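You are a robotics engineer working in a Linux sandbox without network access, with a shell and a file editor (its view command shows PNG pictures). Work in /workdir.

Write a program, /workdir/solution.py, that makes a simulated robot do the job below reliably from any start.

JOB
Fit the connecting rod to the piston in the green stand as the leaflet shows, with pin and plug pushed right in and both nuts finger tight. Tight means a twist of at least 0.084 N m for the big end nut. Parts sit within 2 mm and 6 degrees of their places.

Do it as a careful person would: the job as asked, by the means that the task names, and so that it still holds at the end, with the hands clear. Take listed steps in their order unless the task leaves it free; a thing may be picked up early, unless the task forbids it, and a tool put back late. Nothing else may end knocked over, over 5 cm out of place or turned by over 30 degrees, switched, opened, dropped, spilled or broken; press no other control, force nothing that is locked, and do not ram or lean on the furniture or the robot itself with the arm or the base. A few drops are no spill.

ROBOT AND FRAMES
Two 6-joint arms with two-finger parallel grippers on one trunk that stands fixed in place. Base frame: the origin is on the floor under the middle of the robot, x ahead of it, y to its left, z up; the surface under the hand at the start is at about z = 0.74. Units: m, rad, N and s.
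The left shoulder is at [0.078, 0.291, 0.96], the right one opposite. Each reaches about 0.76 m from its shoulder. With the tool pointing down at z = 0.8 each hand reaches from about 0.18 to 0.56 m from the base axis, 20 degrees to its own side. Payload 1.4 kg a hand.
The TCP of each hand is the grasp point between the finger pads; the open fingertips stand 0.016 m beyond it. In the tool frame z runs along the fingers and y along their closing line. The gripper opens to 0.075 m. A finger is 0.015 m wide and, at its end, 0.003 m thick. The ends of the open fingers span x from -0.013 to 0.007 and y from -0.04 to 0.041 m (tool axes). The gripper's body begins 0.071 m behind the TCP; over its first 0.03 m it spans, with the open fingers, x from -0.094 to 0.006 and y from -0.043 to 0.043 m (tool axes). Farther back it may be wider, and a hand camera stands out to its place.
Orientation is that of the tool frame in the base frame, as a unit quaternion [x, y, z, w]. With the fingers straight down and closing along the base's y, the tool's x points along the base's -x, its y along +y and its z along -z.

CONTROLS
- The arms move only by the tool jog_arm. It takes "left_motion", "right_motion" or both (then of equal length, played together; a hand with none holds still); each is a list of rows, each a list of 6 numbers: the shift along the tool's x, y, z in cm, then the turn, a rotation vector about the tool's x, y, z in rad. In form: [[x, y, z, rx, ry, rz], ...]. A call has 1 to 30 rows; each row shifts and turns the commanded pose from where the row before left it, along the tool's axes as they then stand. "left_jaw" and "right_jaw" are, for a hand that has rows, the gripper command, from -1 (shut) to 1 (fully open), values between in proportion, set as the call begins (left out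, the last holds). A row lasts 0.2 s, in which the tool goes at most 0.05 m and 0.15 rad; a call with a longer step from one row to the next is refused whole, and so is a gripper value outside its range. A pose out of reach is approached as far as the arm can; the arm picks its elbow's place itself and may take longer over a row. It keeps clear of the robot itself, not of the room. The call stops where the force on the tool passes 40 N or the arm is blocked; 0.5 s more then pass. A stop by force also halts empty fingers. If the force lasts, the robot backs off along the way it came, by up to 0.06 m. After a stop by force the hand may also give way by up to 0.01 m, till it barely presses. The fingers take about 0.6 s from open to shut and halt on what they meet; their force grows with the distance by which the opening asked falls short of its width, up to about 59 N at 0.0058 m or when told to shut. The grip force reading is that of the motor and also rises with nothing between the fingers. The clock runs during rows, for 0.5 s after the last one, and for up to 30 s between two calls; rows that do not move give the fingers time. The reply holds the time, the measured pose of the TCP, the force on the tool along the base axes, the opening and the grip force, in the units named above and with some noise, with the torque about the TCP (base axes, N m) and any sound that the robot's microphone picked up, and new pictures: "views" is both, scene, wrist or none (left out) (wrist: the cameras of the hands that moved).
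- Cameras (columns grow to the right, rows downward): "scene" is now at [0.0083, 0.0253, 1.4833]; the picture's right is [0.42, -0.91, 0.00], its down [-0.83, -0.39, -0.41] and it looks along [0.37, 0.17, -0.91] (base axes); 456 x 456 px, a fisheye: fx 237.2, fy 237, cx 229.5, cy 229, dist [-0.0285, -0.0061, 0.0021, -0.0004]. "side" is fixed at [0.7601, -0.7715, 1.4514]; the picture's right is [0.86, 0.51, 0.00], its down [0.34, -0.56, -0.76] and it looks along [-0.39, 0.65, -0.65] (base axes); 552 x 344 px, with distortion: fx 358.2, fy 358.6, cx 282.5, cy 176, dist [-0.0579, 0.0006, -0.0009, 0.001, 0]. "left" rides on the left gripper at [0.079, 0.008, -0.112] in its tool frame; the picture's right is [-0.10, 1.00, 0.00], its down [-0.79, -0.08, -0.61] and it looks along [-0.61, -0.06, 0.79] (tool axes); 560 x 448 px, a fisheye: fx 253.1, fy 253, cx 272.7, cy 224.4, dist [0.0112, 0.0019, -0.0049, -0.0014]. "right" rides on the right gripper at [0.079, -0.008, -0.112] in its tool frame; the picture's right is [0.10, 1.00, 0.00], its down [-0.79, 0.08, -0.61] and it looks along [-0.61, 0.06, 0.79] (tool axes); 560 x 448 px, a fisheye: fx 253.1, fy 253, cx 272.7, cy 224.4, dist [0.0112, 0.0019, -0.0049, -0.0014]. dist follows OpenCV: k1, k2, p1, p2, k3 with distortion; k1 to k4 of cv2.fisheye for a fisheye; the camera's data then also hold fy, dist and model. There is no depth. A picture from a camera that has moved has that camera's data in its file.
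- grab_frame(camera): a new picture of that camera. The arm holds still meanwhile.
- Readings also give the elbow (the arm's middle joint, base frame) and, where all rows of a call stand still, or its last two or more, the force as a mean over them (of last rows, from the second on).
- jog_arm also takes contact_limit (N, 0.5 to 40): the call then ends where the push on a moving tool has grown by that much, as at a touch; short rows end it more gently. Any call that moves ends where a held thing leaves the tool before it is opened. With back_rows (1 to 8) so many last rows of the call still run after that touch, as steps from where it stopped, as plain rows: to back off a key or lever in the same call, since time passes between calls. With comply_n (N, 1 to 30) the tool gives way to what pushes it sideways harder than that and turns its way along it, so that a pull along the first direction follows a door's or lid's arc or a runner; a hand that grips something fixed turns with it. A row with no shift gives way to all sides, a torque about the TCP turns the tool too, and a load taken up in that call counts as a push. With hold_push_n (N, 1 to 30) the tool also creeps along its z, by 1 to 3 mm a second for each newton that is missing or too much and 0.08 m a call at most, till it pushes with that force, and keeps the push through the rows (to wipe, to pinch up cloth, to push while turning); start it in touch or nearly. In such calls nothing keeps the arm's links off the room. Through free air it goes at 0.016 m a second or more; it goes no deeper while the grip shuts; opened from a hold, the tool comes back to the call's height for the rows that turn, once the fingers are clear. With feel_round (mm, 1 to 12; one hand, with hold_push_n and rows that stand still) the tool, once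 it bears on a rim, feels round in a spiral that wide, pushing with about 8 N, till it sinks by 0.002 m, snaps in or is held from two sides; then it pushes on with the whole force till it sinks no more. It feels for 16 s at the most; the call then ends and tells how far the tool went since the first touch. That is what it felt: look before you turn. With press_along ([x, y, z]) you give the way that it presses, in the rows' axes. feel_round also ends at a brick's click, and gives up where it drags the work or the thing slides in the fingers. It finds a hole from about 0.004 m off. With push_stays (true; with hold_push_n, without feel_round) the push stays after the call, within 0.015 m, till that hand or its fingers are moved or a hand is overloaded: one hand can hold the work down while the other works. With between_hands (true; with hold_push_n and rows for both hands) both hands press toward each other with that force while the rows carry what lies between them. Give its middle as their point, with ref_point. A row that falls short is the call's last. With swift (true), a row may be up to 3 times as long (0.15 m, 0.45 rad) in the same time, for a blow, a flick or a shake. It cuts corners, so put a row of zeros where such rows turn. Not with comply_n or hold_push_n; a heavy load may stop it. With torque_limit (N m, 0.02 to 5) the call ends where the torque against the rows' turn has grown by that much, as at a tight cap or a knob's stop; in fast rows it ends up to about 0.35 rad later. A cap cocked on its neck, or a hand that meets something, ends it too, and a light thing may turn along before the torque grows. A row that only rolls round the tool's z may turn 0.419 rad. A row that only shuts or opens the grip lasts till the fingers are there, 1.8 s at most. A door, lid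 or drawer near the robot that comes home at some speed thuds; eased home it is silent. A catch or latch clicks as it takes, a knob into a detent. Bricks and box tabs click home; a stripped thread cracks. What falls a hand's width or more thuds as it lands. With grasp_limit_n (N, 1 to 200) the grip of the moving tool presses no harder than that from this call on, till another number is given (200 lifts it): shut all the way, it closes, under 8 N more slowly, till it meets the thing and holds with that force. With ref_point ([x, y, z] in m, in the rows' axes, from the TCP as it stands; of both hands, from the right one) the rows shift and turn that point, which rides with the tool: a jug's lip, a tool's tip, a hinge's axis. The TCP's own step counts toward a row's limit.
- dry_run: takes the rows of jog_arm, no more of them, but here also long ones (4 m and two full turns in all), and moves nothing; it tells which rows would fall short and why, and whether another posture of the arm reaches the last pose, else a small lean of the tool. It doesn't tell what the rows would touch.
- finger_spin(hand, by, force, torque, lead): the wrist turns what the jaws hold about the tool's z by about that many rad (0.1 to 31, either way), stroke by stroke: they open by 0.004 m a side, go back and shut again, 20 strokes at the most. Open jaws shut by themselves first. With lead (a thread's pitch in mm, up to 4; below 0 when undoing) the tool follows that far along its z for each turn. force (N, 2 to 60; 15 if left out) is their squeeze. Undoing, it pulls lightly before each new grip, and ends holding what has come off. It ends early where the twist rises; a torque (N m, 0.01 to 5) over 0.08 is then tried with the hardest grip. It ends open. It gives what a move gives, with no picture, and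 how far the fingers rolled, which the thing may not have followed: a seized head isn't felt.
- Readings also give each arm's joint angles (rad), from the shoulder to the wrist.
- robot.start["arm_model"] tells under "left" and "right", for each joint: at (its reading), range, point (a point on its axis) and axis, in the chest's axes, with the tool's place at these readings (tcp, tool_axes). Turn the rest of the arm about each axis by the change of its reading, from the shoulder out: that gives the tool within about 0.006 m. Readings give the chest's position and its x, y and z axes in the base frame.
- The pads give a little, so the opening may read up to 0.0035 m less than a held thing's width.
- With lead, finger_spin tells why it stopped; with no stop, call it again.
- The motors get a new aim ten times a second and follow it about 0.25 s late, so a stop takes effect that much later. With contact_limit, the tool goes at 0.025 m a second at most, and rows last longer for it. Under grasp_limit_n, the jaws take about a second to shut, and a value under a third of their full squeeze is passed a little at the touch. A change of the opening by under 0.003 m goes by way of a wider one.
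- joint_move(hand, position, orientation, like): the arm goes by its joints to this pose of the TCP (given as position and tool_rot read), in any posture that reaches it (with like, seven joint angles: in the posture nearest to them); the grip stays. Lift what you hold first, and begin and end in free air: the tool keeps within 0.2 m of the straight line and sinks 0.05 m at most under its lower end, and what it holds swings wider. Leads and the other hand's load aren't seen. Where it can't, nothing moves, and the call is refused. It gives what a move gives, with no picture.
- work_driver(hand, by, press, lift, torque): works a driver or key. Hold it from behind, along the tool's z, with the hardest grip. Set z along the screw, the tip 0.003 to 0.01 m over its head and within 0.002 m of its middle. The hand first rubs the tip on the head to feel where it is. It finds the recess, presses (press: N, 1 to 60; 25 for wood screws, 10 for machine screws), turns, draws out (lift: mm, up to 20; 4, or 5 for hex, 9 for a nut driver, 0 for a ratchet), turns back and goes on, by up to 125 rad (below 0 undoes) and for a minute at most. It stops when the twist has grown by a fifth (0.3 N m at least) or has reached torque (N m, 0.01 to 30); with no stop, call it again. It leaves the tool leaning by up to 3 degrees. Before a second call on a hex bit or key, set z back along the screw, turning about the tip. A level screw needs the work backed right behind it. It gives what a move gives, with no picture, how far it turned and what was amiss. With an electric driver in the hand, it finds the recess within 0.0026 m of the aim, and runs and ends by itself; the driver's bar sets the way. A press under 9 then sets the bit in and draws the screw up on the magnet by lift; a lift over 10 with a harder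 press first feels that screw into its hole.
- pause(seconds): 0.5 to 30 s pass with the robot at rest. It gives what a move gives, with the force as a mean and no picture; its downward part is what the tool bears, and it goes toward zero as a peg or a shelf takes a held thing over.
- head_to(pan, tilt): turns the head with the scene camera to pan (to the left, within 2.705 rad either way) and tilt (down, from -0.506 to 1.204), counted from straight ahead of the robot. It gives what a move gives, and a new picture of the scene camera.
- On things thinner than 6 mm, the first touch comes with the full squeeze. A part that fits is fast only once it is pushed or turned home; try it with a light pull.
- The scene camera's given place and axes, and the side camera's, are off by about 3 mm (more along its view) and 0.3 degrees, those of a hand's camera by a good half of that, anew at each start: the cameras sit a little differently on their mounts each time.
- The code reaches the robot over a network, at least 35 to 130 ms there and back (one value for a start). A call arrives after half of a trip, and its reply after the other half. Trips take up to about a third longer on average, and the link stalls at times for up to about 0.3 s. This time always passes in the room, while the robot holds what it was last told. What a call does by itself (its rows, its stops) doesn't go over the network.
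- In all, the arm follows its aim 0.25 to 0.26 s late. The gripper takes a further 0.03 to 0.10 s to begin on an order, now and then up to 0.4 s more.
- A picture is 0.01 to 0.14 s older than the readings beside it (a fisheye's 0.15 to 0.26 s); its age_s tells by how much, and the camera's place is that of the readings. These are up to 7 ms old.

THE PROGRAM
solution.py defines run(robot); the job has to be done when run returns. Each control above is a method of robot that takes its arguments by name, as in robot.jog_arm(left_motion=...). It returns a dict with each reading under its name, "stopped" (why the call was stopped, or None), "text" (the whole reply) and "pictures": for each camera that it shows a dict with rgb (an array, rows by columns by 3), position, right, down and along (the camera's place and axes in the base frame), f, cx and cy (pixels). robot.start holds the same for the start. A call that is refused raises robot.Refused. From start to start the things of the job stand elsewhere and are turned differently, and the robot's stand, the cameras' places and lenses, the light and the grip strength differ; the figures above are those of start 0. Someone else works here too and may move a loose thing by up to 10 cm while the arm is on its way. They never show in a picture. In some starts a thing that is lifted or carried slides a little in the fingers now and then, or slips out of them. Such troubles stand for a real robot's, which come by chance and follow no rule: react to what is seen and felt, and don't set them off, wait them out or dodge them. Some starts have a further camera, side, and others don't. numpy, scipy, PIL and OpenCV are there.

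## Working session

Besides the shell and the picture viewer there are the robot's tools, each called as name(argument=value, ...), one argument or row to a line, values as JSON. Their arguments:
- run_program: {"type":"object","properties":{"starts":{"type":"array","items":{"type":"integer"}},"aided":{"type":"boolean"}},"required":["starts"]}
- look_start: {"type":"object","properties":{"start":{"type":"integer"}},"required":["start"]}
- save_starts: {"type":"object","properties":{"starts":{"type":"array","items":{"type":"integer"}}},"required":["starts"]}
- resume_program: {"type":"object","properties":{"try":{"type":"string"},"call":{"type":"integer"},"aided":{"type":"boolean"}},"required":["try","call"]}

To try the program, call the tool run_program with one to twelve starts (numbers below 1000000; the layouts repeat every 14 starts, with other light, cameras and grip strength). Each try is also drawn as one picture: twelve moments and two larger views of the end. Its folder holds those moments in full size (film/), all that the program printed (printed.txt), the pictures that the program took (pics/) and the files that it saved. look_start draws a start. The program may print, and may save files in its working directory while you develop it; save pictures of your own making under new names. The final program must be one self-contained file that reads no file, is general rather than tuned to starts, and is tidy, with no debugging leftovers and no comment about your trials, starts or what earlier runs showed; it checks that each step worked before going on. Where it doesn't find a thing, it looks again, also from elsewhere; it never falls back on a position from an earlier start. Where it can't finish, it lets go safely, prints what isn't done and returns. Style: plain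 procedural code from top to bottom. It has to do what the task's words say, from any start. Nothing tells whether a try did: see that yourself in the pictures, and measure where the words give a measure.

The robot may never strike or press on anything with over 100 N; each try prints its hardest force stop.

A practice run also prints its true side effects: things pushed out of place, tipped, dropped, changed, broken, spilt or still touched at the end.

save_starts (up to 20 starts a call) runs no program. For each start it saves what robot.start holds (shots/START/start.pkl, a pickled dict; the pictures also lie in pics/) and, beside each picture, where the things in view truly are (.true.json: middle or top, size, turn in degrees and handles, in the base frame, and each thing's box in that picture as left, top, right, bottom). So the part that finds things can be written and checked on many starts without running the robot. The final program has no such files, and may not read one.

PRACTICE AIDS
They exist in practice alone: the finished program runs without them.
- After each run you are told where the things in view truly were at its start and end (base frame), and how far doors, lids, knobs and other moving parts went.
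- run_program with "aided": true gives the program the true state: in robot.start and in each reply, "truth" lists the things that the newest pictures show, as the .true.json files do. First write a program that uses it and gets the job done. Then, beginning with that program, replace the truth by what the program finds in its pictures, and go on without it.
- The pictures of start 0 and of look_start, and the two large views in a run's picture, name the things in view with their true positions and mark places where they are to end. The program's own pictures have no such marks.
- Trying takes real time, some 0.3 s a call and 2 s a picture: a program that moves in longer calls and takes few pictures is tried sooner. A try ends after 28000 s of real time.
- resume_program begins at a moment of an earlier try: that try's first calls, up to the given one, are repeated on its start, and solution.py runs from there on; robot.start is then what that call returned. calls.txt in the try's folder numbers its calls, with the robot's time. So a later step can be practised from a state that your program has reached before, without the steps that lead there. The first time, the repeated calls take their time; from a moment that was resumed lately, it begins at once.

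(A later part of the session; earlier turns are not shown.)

run_program(
  starts=[199,200,201,202,203,204,205,206,207,209,211,212],
  aided=false,
)

```text
start 199: the program ran to its end; ended at 1459 s after 664 calls; force stops 0; side effects: none; picture: runs/059_start199/film.png
truly, at the start (base frame, m): connecting rod middle [0.7, -0.204, 0.749], turned -167.0 degrees; gudgeon pin middle [0.424, -0.385, 0.758], turned -151.0 degrees; pin plug middle [0.385, -0.408, 0.758], turned -151.0 degrees; bearing shell middle [0.489, -0.236, 0.75], turned 116.0 degrees; rod cap middle [0.523, -0.075, 0.752], turned -8.0 degrees; big end nut middle [0.576, -0.457, 0.746], turned -133.0 degrees; big end nut middle [0.506, -0.475, 0.746], turned 134.0 degrees; pin block middle [0.381, -0.409, 0.747], turned -151.0 degrees; engine piston middle [0.545, -0.332, 0.781], turned -135.0 degrees
truly, at the end (base frame, m): connecting rod middle [0.545, -0.333, 0.852], turned 45.0 degrees; gudgeon pin middle [0.545, -0.333, 0.786], turned -135.0 degrees; pin plug middle [0.531, -0.319, 0.786], turned -135.0 degrees; bearing shell middle [0.545, -0.332, 0.881], turned 45.0 degrees; rod cap middle [0.545, -0.333, 0.903], turned -135.0 degrees; big end nut middle [0.527, -0.351, 0.921], turned 174.0 degrees; big end nut middle [0.563, -0.314, 0.921], turned 60.0 degrees; pin block middle [0.38, -0.41, 0.747], turned -151.0 degrees; leaflet middle [0.482, -0.719, 0.873], turned -131.0 degrees; engine piston middle [0.545, -0.333, 0.781], turned -135.0 degrees
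Trying again: the shell slipped out of the fingers.
Trying again: the shell slipped out of the fingers.
All parts are fitted.

start 200: the program ran to its end; ended at 1404 s after 633 calls; force stops 0; side effects: none; picture: runs/059_start200/film.png
truly, at the start (base frame, m): connecting rod middle [0.368, 0.232, 0.749], turned -36.0 degrees; gudgeon pin middle [0.422, 0.086, 0.758], turned -33.0 degrees; pin plug middle [0.461, 0.062, 0.758], turned -33.0 degrees; bearing shell middle [0.482, 0.218, 0.75], turned 19.0 degrees; rod cap middle [0.573, 0.408, 0.752], turned -13.0 degrees; big end nut middle [0.719, 0.219, 0.746], turned 84.0 degrees; big end nut middle [0.683, 0.078, 0.746], turned -76.0 degrees; pin block middle [0.464, 0.059, 0.747], turned -33.0 degrees; engine piston middle [0.545, 0.262, 0.781], turned -45.0 degrees
truly, at the end (base frame, m): connecting rod middle [0.545, 0.262, 0.852], turned 135.0 degrees; gudgeon pin middle [0.545, 0.262, 0.786], turned -45.0 degrees; pin plug middle [0.531, 0.248, 0.786], turned -45.0 degrees; bearing shell middle [0.544, 0.262, 0.881], turned 135.0 degrees; rod cap middle [0.545, 0.262, 0.903], turned 135.0 degrees; big end nut middle [0.526, 0.28, 0.921], turned 2.0 degrees; big end nut middle [0.563, 0.244, 0.921], turned -75.0 degrees
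All parts are fitted.

start 201: the program ran to its end; ended at 1318 s after 523 calls; force stops 0; side effects: none; picture: runs/059_start201/film.png
truly, at the start (base frame, m): connecting rod middle [0.53, 0.142, 0.749], turned -72.0 degrees; gudgeon pin middle [0.436, -0.085, 0.758], turned -87.0 degrees; pin plug middle [0.44, -0.13, 0.758], turned -87.0 degrees; bearing shell middle [0.423, -0.322, 0.75], turned -19.0 degrees; rod cap middle [0.59, 0.316, 0.752], turned -42.0 degrees; big end nut middle [0.644, -0.079, 0.746], turned -97.0 degrees; big end nut middle [0.493, -0.285, 0.746], turned -155.0 degrees; pin block middle [0.439, -0.134, 0.747], turned -87.0 degrees; engine piston middle [0.57, 0.0, 0.781], turned -90.0 degrees
truly, at the end (base frame, m): connecting rod middle [0.57, 0.0, 0.852], turned 90.0 degrees; gudgeon pin middle [0.57, 0.0, 0.786], turned -90.0 degrees; pin plug middle [0.551, 0.0, 0.786], turned -90.0 degrees; bearing shell middle [0.422, 0.083, 0.752], turned -19.0 degrees; rod cap middle [0.59, 0.316, 0.752], turned -42.0 degrees; big end nut middle [0.644, -0.079, 0.746], turned -97.0 degrees; big end nut middle [0.493, -0.285, 0.746], turned -155.0 degrees
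Trying again: the shell was not found.
Trying again: the shell was not found.
Trying again: the shell was not found.
Stopped: the shell would not go home. Not fitted: shell, cap, nut 1, nut 2.

start 202: the program ran to its end; ended at 1426 s after 647 calls; force stops 0; side effects: none; picture: runs/059_start202/film.png
truly, at the start (base frame, m): connecting rod middle [0.565, 0.215, 0.749], turned -83.0 degrees; gudgeon pin middle [0.475, -0.112, 0.758], turned -64.0 degrees; pin plug middle [0.496, -0.152, 0.758], turned -64.0 degrees; bearing shell middle [0.515, -0.25, 0.75], turned 51.0 degrees; rod cap middle [0.469, 0.036, 0.752], turned 44.0 degrees; big end nut middle [0.58, -0.169, 0.746], turned -106.0 degrees; big end nut middle [0.629, -0.317, 0.746], turned 149.0 degrees
truly, at the end (base frame, m): connecting rod middle [0.57, 0.0, 0.852], turned 90.0 degrees; gudgeon pin middle [0.571, 0.0, 0.786], turned -90.0 degrees; pin plug middle [0.551, 0.0, 0.786], turned -90.0 degrees; bearing shell middle [0.57, 0.0, 0.881], turned 90.0 degrees; rod cap middle [0.571, -0.001, 0.903], turned 91.0 degrees; big end nut middle [0.57, -0.026, 0.921], turned -89.0 degrees; big end nut middle [0.57, 0.026, 0.921], turned 156.0 degrees
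All parts are fitted.

start 203: the program ran to its end; ended at 1538 s after 707 calls; force stops 0; side effects: none; picture: runs/059_start203/film.png
truly, at the start (base frame, m): connecting rod middle [0.487, 0.26, 0.749], turned -97.0 degrees; gudgeon pin middle [0.457, -0.018, 0.758], turned -60.0 degrees; pin plug middle [0.481, -0.056, 0.758], turned -60.0 degrees; bearing shell middle [0.523, 0.087, 0.75], turned 61.0 degrees; rod cap middle [0.437, 0.156, 0.752], turned -84.0 degrees; big end nut middle [0.608, 0.025, 0.746], turned 167.0 degrees; big end nut middle [0.669, -0.094, 0.746], turned 72.0 degrees; pin block middle [0.482, -0.061, 0.747], turned -60.0 degrees; engine piston middle [0.62, 0.15, 0.781], turned -90.0 degrees
truly, at the end (base frame, m): connecting rod middle [0.62, 0.15, 0.852], turned 90.0 degrees; gudgeon pin middle [0.621, 0.15, 0.786], turned -90.0 degrees; pin plug middle [0.601, 0.15, 0.786], turned -90.0 degrees; bearing shell middle [0.62, 0.15, 0.881], turned 90.0 degrees; rod cap middle [0.621, 0.15, 0.903], turned -90.0 degrees; big end nut middle [0.62, 0.176, 0.921], turned 175.0 degrees; big end nut middle [0.62, 0.124, 0.921], turned 48.0 degrees
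All parts are fitted.

start 204: the program ran to its end; ended at 1467 s after 651 calls; force stops 0; side effects: none; picture: runs/059_start204/film.png
truly, at the start (base frame, m): connecting rod middle [0.507, 0.19, 0.749], turned -105.0 degrees; gudgeon pin middle [0.447, -0.136, 0.758], turned -128.0 degrees; pin plug middle [0.42, -0.173, 0.758], turned -128.0 degrees; bearing shell middle [0.503, -0.012, 0.75], turned -164.0 degrees; rod cap middle [0.404, -0.006, 0.752], turned -28.0 degrees; big end nut middle [0.568, -0.135, 0.746], turned 93.0 degrees; big end nut middle [0.546, -0.205, 0.746], turned -139.0 degrees; pin block middle [0.417, -0.175, 0.747], turned -128.0 degrees; engine piston middle [0.57, 0.0, 0.781], turned -90.0 degrees
truly, at the end (base frame, m): connecting rod middle [0.57, 0.0, 0.852], turned 90.0 degrees; gudgeon pin middle [0.571, 0.0, 0.786], turned -90.0 degrees; pin plug middle [0.551, 0.0, 0.786], turned -90.0 degrees; bearing shell middle [0.57, 0.0, 0.881], turned -90.0 degrees; rod cap middle [0.57, 0.0, 0.903], turned -89.0 degrees; big end nut middle [0.57, 0.026, 0.921], turned 36.0 degrees; big end nut middle [0.57, -0.026, 0.921], turned 150.0 degrees
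All parts are fitted.

start 205: the program ran to its end; ended at 1479 s after 689 calls; force stops 0; side effects: none; picture: runs/059_start205/film.png
truly, at the start (base frame, m): connecting rod middle [0.668, 0.229, 0.749], turned -100.0 degrees; gudgeon pin middle [0.347, -0.01, 0.758], turned -74.0 degrees; pin plug middle [0.361, -0.053, 0.758], turned -74.0 degrees; bearing shell middle [0.484, -0.006, 0.75], turned -88.0 degrees; rod cap middle [0.454, 0.188, 0.752], turned -21.0 degrees; big end nut middle [0.523, -0.089, 0.746], turned -86.0 degrees; big end nut middle [0.521, -0.161, 0.746], turned -56.0 degrees
truly, at the end (base frame, m): connecting rod middle [0.57, 0.1, 0.852], turned 90.0 degrees; gudgeon pin middle [0.571, 0.1, 0.786], turned -90.0 degrees; pin plug middle [0.551, 0.1, 0.786], turned -89.0 degrees; bearing shell middle [0.57, 0.1, 0.881], turned -90.0 degrees; rod cap middle [0.571, 0.1, 0.903], turned -89.0 degrees; big end nut middle [0.57, 0.126, 0.921], turned -74.0 degrees; big end nut middle [0.57, 0.074, 0.921], turned -76.0 degrees
All parts are fitted.

start 206: the program ran to its end; ended at 1648 s after 754 calls; force stops 0; side effects: none; picture: runs/059_start206/film.png
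truly, at the start (base frame, m): connecting rod middle [0.459, 0.091, 0.749], turned -107.0 degrees; gudgeon pin middle [0.407, -0.115, 0.758], turned -79.0 degrees; pin plug middle [0.418, -0.159, 0.758], turned -79.0 degrees; bearing shell middle [0.539, -0.11, 0.75], turned -47.0 degrees; rod cap middle [0.54, 0.319, 0.752], turned -155.0 degrees; big end nut middle [0.62, -0.187, 0.746], turned 132.0 degrees; big end nut middle [0.556, -0.237, 0.746], turned -108.0 degrees; pin block middle [0.417, -0.163, 0.747], turned -79.0 degrees; engine piston middle [0.62, -0.05, 0.781], turned -90.0 degrees
truly, at the end (base frame, m): connecting rod middle [0.62, -0.05, 0.852], turned 90.0 degrees; gudgeon pin middle [0.621, -0.05, 0.786], turned -90.0 degrees; pin plug middle [0.601, -0.05, 0.786], turned -92.0 degrees; bearing shell middle [0.621, -0.049, 0.881], turned -90.0 degrees; rod cap middle [0.621, -0.05, 0.903], turned 90.0 degrees; big end nut middle [0.62, -0.024, 0.921], turned 155.0 degrees; big end nut middle [0.62, -0.076, 0.921], turned -153.0 degrees
All parts are fitted.

start 207: the program ran to its end; ended at 1612 s after 706 calls; force stops 0; side effects: none; picture: runs/059_start207/film.png
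truly, at the start (base frame, m): connecting rod middle [0.543, 0.168, 0.749], turned -82.0 degrees; gudgeon pin middle [0.41, -0.054, 0.758], turned -70.0 degrees; pin plug middle [0.427, -0.095, 0.758], turned -70.0 degrees; bearing shell middle [0.55, -0.166, 0.75], turned 14.0 degrees; rod cap middle [0.689, 0.225, 0.752], turned 160.0 degrees; big end nut middle [0.638, -0.143, 0.746], turned 31.0 degrees; big end nut middle [0.517, -0.16, 0.746], turned 56.0 degrees
truly, at the end (base frame, m): connecting rod middle [0.57, 0.0, 0.852], turned 90.0 degrees; gudgeon pin middle [0.571, 0.0, 0.786], turned -90.0 degrees; pin plug middle [0.551, 0.0, 0.786], turned -90.0 degrees; bearing shell middle [0.571, 0.0, 0.881], turned 90.0 degrees; rod cap middle [0.571, 0.0, 0.903], turned 90.0 degrees; big end nut middle [0.57, 0.026, 0.921], turned -22.0 degrees; big end nut middle [0.571, -0.026, 0.921], turned 34.0 degrees
Trying again: the rod slipped out of the fingers.
Trying again: the rod slipped out of the fingers.
All parts are fitted.

start 209: the program ran to its end; ended at 1421 s after 641 calls; force stops 0; side effects: none; picture: runs/059_start209/film.png
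truly, at the start (base frame, m): connecting rod middle [0.623, 0.21, 0.749], turned -65.0 degrees; gudgeon pin middle [0.445, -0.099, 0.758], turned -122.0 degrees; pin plug middle [0.422, -0.138, 0.758], turned -122.0 degrees; bearing shell middle [0.625, -0.162, 0.75], turned -13.0 degrees; rod cap middle [0.4, 0.241, 0.752], turned 17.0 degrees; big end nut middle [0.516, -0.149, 0.746], turned -162.0 degrees; big end nut middle [0.523, -0.211, 0.746], turned -138.0 degrees; engine piston middle [0.57, 0.0, 0.781], turned -90.0 degrees; pin block middle [0.418, -0.141, 0.747], turned -122.0 degrees
truly, at the end (base frame, m): connecting rod middle [0.57, 0.0, 0.852], turned 90.0 degrees; gudgeon pin middle [0.571, 0.0, 0.786], turned -90.0 degrees; pin plug middle [0.551, 0.0, 0.786], turned -91.0 degrees; bearing shell middle [0.57, 0.0, 0.881], turned -90.0 degrees; rod cap middle [0.57, 0.0, 0.903], turned -89.0 degrees; big end nut middle [0.57, 0.026, 0.921], turned 158.0 degrees; big end nut middle [0.57, -0.026, 0.921], turned -147.0 degrees
All parts are fitted.

start 211: the program ran to its end; ended at 1678 s after 775 calls; force stops 0; side effects: none; picture: runs/059_start211/film.png
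truly, at the start (base frame, m): connecting rod middle [0.581, 0.2, 0.749], turned -121.0 degrees; gudgeon pin middle [0.436, -0.129, 0.758], turned -91.0 degrees; pin plug middle [0.437, -0.174, 0.758], turned -91.0 degrees; bearing shell middle [0.626, 0.074, 0.75], turned 19.0 degrees; rod cap middle [0.429, -0.03, 0.752], turned 163.0 degrees; big end nut middle [0.684, -0.016, 0.746], turned 102.0 degrees; big end nut middle [0.504, -0.106, 0.746], turned -47.0 degrees; pin block middle [0.435, -0.179, 0.747], turned -91.0 degrees; engine piston middle [0.57, 0.0, 0.781], turned -90.0 degrees
truly, at the end (base frame, m): connecting rod middle [0.57, 0.0, 0.852], turned 90.0 degrees; gudgeon pin middle [0.571, 0.0, 0.786], turned -90.0 degrees; pin plug middle [0.551, 0.0, 0.786], turned -91.0 degrees; bearing shell middle [0.57, 0.0, 0.881], turned 90.0 degrees; rod cap middle [0.57, 0.0, 0.903], turned 91.0 degrees; big end nut middle [0.57, -0.026, 0.921], turned 29.0 degrees; big end nut middle [0.57, 0.026, 0.921], turned -84.0 degrees
Trying again: the nut 2 slipped out of the fingers.
Trying again: the nut 2 slipped out of the fingers.
All parts are fitted.

start 212: the program ran to its end; ended at 1669 s after 735 calls; force stops 0; side effects: none; picture: runs/059_start212/film.png
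truly, at the start (base frame, m): connecting rod middle [0.411, 0.254, 0.749], turned -76.0 degrees; gudgeon pin middle [0.365, -0.002, 0.758], turned -65.0 degrees; pin plug middle [0.385, -0.043, 0.758], turned -65.0 degrees; bearing shell middle [0.309, 0.02, 0.75], turned -62.0 degrees; rod cap middle [0.493, 0.14, 0.752], turned 133.0 degrees; big end nut middle [0.551, -0.01, 0.746], turned -55.0 degrees; big end nut middle [0.621, -0.073, 0.746], turned 149.0 degrees; engine piston middle [0.57, 0.1, 0.781], turned -90.0 degrees; pin block middle [0.386, -0.047, 0.747], turned -65.0 degrees
truly, at the end (base frame, m): connecting rod middle [0.57, 0.1, 0.852], turned 90.0 degrees; gudgeon pin middle [0.571, 0.1, 0.786], turned -90.0 degrees; pin plug middle [0.552, 0.1, 0.786], turned -90.0 degrees; bearing shell middle [0.57, 0.1, 0.881], turned -90.0 degrees; rod cap middle [0.571, 0.1, 0.903], turned 91.0 degrees; big end nut middle [0.57, 0.126, 0.921], turned -73.0 degrees; big end nut middle [0.57, 0.074, 0.921], turned 161.0 degrees
Trying again: the rod slipped out of the fingers.
Trying again: the nut 2 slipped out of the fingers.
All parts are fitted.
```

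```bash
cd /workdir; cat dev/ps.py; ls runs/059_start201/pics | grep png | tr '\n' ' ' | cut -c1-1500; python3 dev/ps.py 059_start201 40 63 cols=6 s=0.55
```

```text
# ps.py dir from to [step] : contact sheet of saved hand pictures
import sys,glob,os,cv2,numpy as np
o=dict(a.split('=') for a in sys.argv if '=' in a); A=[a for a in sys.argv[1:] if '=' not in a]
fs=sorted(glob.glob(f'runs/{A[0]}/pics/*.png'),key=lambda f:int(os.path.basename(f).split('_')[0]))
fs=[f for f in fs if int(A[1])<=int(os.path.basename(f).split('_')[0])<=int(A[2]) and 'scene' not in f and 'side' not in f][::int(o.get('step',1))]
x0,y0,x1,y1=map(int,o.get('box','100,40,460,340').split(',')); s=float(o.get('s',1)); cols=int(o.get('cols',5))
ims=[]
for f in fs:
    im=cv2.imread(f)[::-1,::-1][y0:y1,x0:x1]; im=cv2.resize(im,None,fx=s,fy=s,interpolation=cv2.INTER_CUBIC)
    cv2.putText(im,os.path.basename(f)[:-4],(4,16),0,0.55,(0,255,255),1); ims.append(im)
while len(ims)%cols: ims.append(ims[0]*0)
cv2.imwrite('v/a.png',np.vstack([np.hstack(ims[i:i+cols]) for i in range(0,len(ims),cols)])); print(len(fs))
000_left.png 000_right.png 000_scene.png 000_side.png 007_scene.png 008_scene.png 009_scene.png 010_scene.png 011_scene.png 012_scene.png 014_left.png 017_left.png 020_left.png 022_left.png 025_left.png 028_left.png 031_left.png 034_left.png 037_left.png 040_left.png 044_right.png 046_right.png 049_right.png 052_right.png 054_right.png 057_right.png 060_right.png 063_right.png 066_right.png 068_right.png 072_left.png 076_left.png 095_right.png 098_right.png 104_right.png 109_right.png 111_right.png 129_right.png 132_right.png 134_right.png 137_right.png 154_right.png 157_right.png 159_right.png 193_right.png 195_right.png 198_right.png 220_right.png 224_right.png 226_right.png 271_right.png 274_right.png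 276_right.png 279_right.png 291_right.png 294_right.png 296_right.png 310_right.png 321_right.png 323_right.png 327_left.png 329_scene.png 330_scene.png 332_right.png 334_scene.png 335_scene.png 337_left.png 339_scene.png 340_scene.png 343_left.png 349_right.png 353_left.png 356_right.png 360_left.png 363_right.png 366_left.png 370_right.png 373_left.png 376_right.png 380_left.png 383_right.png 387_left.png 392_right.png 395_left.png 398_right.png 401_left.png 404_right.png 407_right.png 409_right.png 412_left.png 415_scene.png 416_scene.png 418_right.png 420_scene.png 421_scene.png 423_left.png 425_scene.png 426_scene.png 429_left.png 433_right.png 436_left.png 441_right.png 445_left.png 448_right.png 451_left.png 455_right.png 458_left.png 461_right.png 464_left.png 467_rig
9
```

View /workdir/v/a.png

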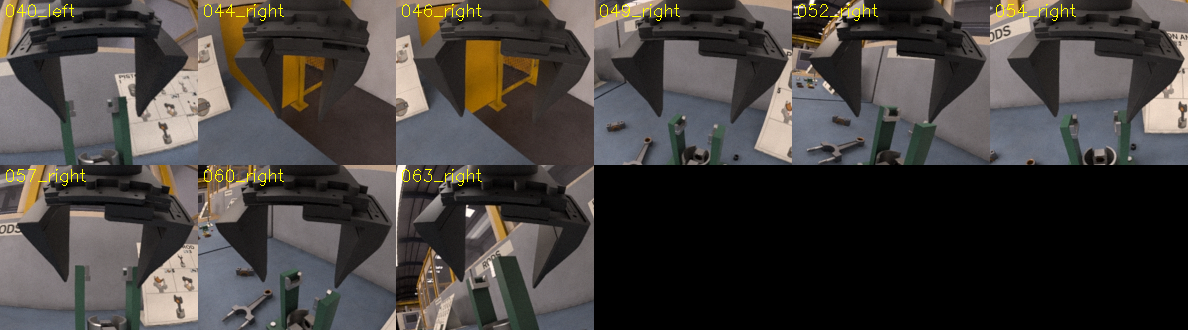

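```bash
cd /workdir; cmp solution.py old/final_059.py && echo same; cat runs/059_start201/printed.txt; ls runs/059_start201/pics | tail -80 | grep png | tr '\n' ' '; python3 dev/ps.py 059_start201 271 345 box=0,0,560,448 s=0.55 cols=5
```

```text
same
Trying again: the shell was not found.
Trying again: the shell was not found.
Trying again: the shell was not found.
Stopped: the shell would not go home. Not fitted: shell, cap, nut 1, nut 2.
464_left.png 467_right.png 471_left.png 474_right.png 477_left.png 480_right.png 483_left.png 486_right.png 489_right.png 491_right.png 494_left.png 496_scene.png 497_scene.png 499_right.png 501_scene.png 502_scene.png 504_left.png 506_scene.png 507_scene.png 510_left.png 514_right.png 518_left.png 522_right.png 525_left.png 528_right.png 531_left.png 534_right.png 538_left.png 541_right.png 544_left.png 547_right.png 550_left.png 554_right.png 559_left.png 562_right.png 565_left.png 568_right.png 570_right.png 572_right.png 575_right.png 14
```

View /workdir/v/a.png

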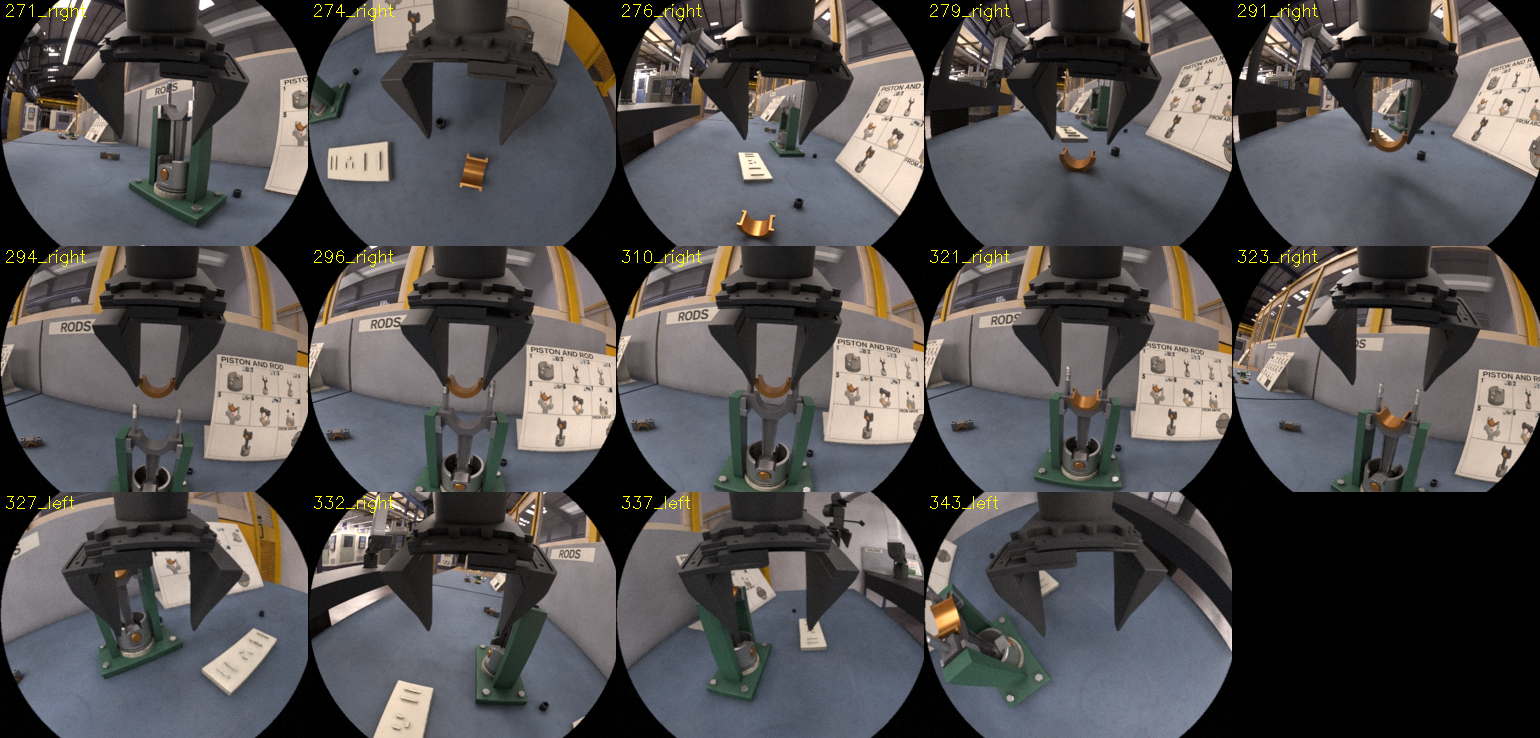

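```bash
cd /workdir; python3 - <<'E'
import cv2,numpy as np
ims=[]
for n in ['310_right','321_right','323_right']:
    im=cv2.imread(f'runs/059_start201/pics/{n}.png')[190:400,190:400]
    ims.append(cv2.resize(im,None,fx=2.4,fy=2.4,interpolation=cv2.INTER_CUBIC))
cv2.imwrite('v/b.png',np.hstack(ims))
E
sed -n '305,380p' runs/059_start201/calls.txt | cut -c1-170; grep -n "def " src/90_fit.py src/70_find.py
```

```text
305 575.8 s jog_arm
306 576.7 s jog_arm
307 576.7 s grab_frame
308 584.5 s jog_arm
309 585.2 s jog_arm
310 590.4 s jog_arm
311 590.4 s grab_frame
312 596.4 s jog_arm
313 601.8 s jog_arm
314 601.8 s grab_frame
315 609.1 s jog_arm
316 614.5 s jog_arm
317 614.5 s grab_frame
318 620.1 s jog_arm
319 626.3 s jog_arm
320 626.4 s grab_frame
321 633.7 s jog_arm
322 639.4 s jog_arm
323 639.5 s grab_frame
324 645.6 s jog_arm
325 650.8 s jog_arm
326 650.8 s grab_frame
327 657.1 s jog_arm
328 661.7 s jog_arm
329 661.7 s grab_frame
330 667.1 s jog_arm
331 671.8 s jog_arm
332 671.8 s grab_frame
333 677.2 s jog_arm
334 682.6 s jog_arm
335 682.6 s grab_frame
336 688.4 s jog_arm
337 693.2 s jog_arm
338 693.3 s grab_frame
339 699.5 s jog_arm
340 706.0 s jog_arm
341 706.8 s jog_arm
342 706.9 s grab_frame
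343 713.8 s jog_arm
344 714.6 s jog_arm
345 719.3 s jog_arm
346 719.4 s grab_frame
347 724.5 s jog_arm
348 729.3 s jog_arm
349 729.3 s grab_frame
350 734.5 s jog_arm
351 739.0 s jog_arm
352 739.1 s grab_frame
353 744.2 s jog_arm
354 748.2 s jog_arm
355 748.2 s grab_frame
356 752.6 s jog_arm
357 756.1 s jog_arm
358 756.2 s grab_frame
359 762.3 s jog_arm
360 762.4 s grab_frame
361 765.6 s jog_arm
362 765.6 s grab_frame
363 772.2 s jog_arm
364 778.8 s jog_arm
365 778.8 s grab_frame
366 786.9 s jog_arm
367 787.6 s jog_arm
368 788.7 s head_to
369 788.8 s grab_frame
370 795.2 s jog_arm
371 795.3 s grab_frame
372 802.6 s jog_arm
373 803.7 s head_to
374 803.7 s grab_frame
375 810.5 s jog_arm
376 810.6 s grab_frame
377 817.5 s jog_arm
378 818.6 s head_to
379 818.6 s grab_frame
380 826.0 s jog_arm
src/90_fit.py:8:def misfit(job, name, point=np.zeros(3)):
src/90_fit.py:13:def sight_work(job, arm, name):
src/90_fit.py:22:def way_in(job, name):
src/90_fit.py:26:def to_go(job, name, point=np.zeros(3)):
src/90_fit.py:31:def before_seat(job, name, mm):
src/90_fit.py:35:def standoff(job, arm):
src/90_fit.py:40:def sight_offered(job, arm, doubt):
src/90_fit.py:46:def offer(job, arm, mm):
src/90_fit.py:59:def press(job, arm, point, step, force, sway=0.0):
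src/90_fit.py:70:def work_in(job, arm, point, goal, way, efforts):
src/90_fit.py:74:    def lacking():
src/90_fit.py:87:def work_part(job, arm, point, mm, efforts):
src/90_fit.py:93:def enter(job, arm, point, entry, inside, efforts):
src/90_fit.py:120:def withdraw(job, arm, x, z, **options):
src/90_fit.py:126:def poke(job, arm, end, start, efforts):
src/90_fit.py:141:def step_aside(job, arm, point, degrees):
src/90_fit.py:149:def insert(job, arm):
src/90_fit.py:174:def copper_in_mouth(job, view):
src/90_fit.py:184:def in_work(job, arm, name):
src/90_fit.py:194:def inspect(job, arm, name):
src/90_fit.py:208:def is_home(job, name):
src/90_fit.py:214:def push_pin(job, arm):
src/90_fit.py:222:def push_plug(job, arm):
src/90_fit.py:230:def stroke_plan(job, name):
src/90_fit.py:245:def stroke(job, arm, sweep, feel):
src/90_fit.py:262:def straddle(job, arm, name, strokes):
src/90_fit.py:270:def turn_down(job, name, mm):
src/90_fit.py:301:def tighten(job, name):
src/90_fit.py:312:def put_back(job, arm):
src/90_fit.py:321:def at_stand(job, name):
src/90_fit.py:325:def let_go(job, arm):
src/90_fit.py:338:def bring(job, arm):
src/90_fit.py:347:def advance(job, name):
src/90_fit.py:376:def fit_part(job, name):
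src/90_fit.py:397:def refit_plug(job):
src/90_fit.py:404:def stand_back(job, arm):
src/90_fit.py:415:def run(robot):
src/70_find.py:6:def on_bench(mm, degrees):
src/70_find.py:11:def scene_view(job, pan):
src/70_find.py:24:def find_stand(job):
src/70_find.py:40:def find_leaflet(job):
src/70_find.py:57:def work_area(job):
src/70_find.py:61:def block_area(job):
src/70_find.py:65:def rests(job, name):
src/70_find.py:70:def survey(job, names):
src/70_find.py:88:def middle(name, T):
src/70_find.py:93:def viewpoint(job, arm, point, direction, distance, name=None, margin=0.025):
src/70_find.py:112:def calibrate(job, arm):
src/70_find.py:136:def lowest(name, T):
src/70_find.py:140:def resting_fit(job, view, name, area, rest, support=None):
src/70_find.py:149:    def turned(yaws):
src/70_find.py:164:def recognise(job, view, name, reach):
src/70_find.py:187:def close_view(job, point, distance, slant=0):
src/70_find.py:198:def ready_arms(job):
src/70_find.py:202:def use(job, arm):
src/70_find.py:208:def raised(job, name):
src/70_find.py:212:def racked(job, name):
src/70_find.py:223:def loose(job):
src/70_find.py:228:def lose(job, name, point):
src/70_find.py:234:def seek(job, name, slant=0):
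src/70_find.py:244:def find_in_rails(job, name):
src/70_find.py:259:def locate(job, name):
```

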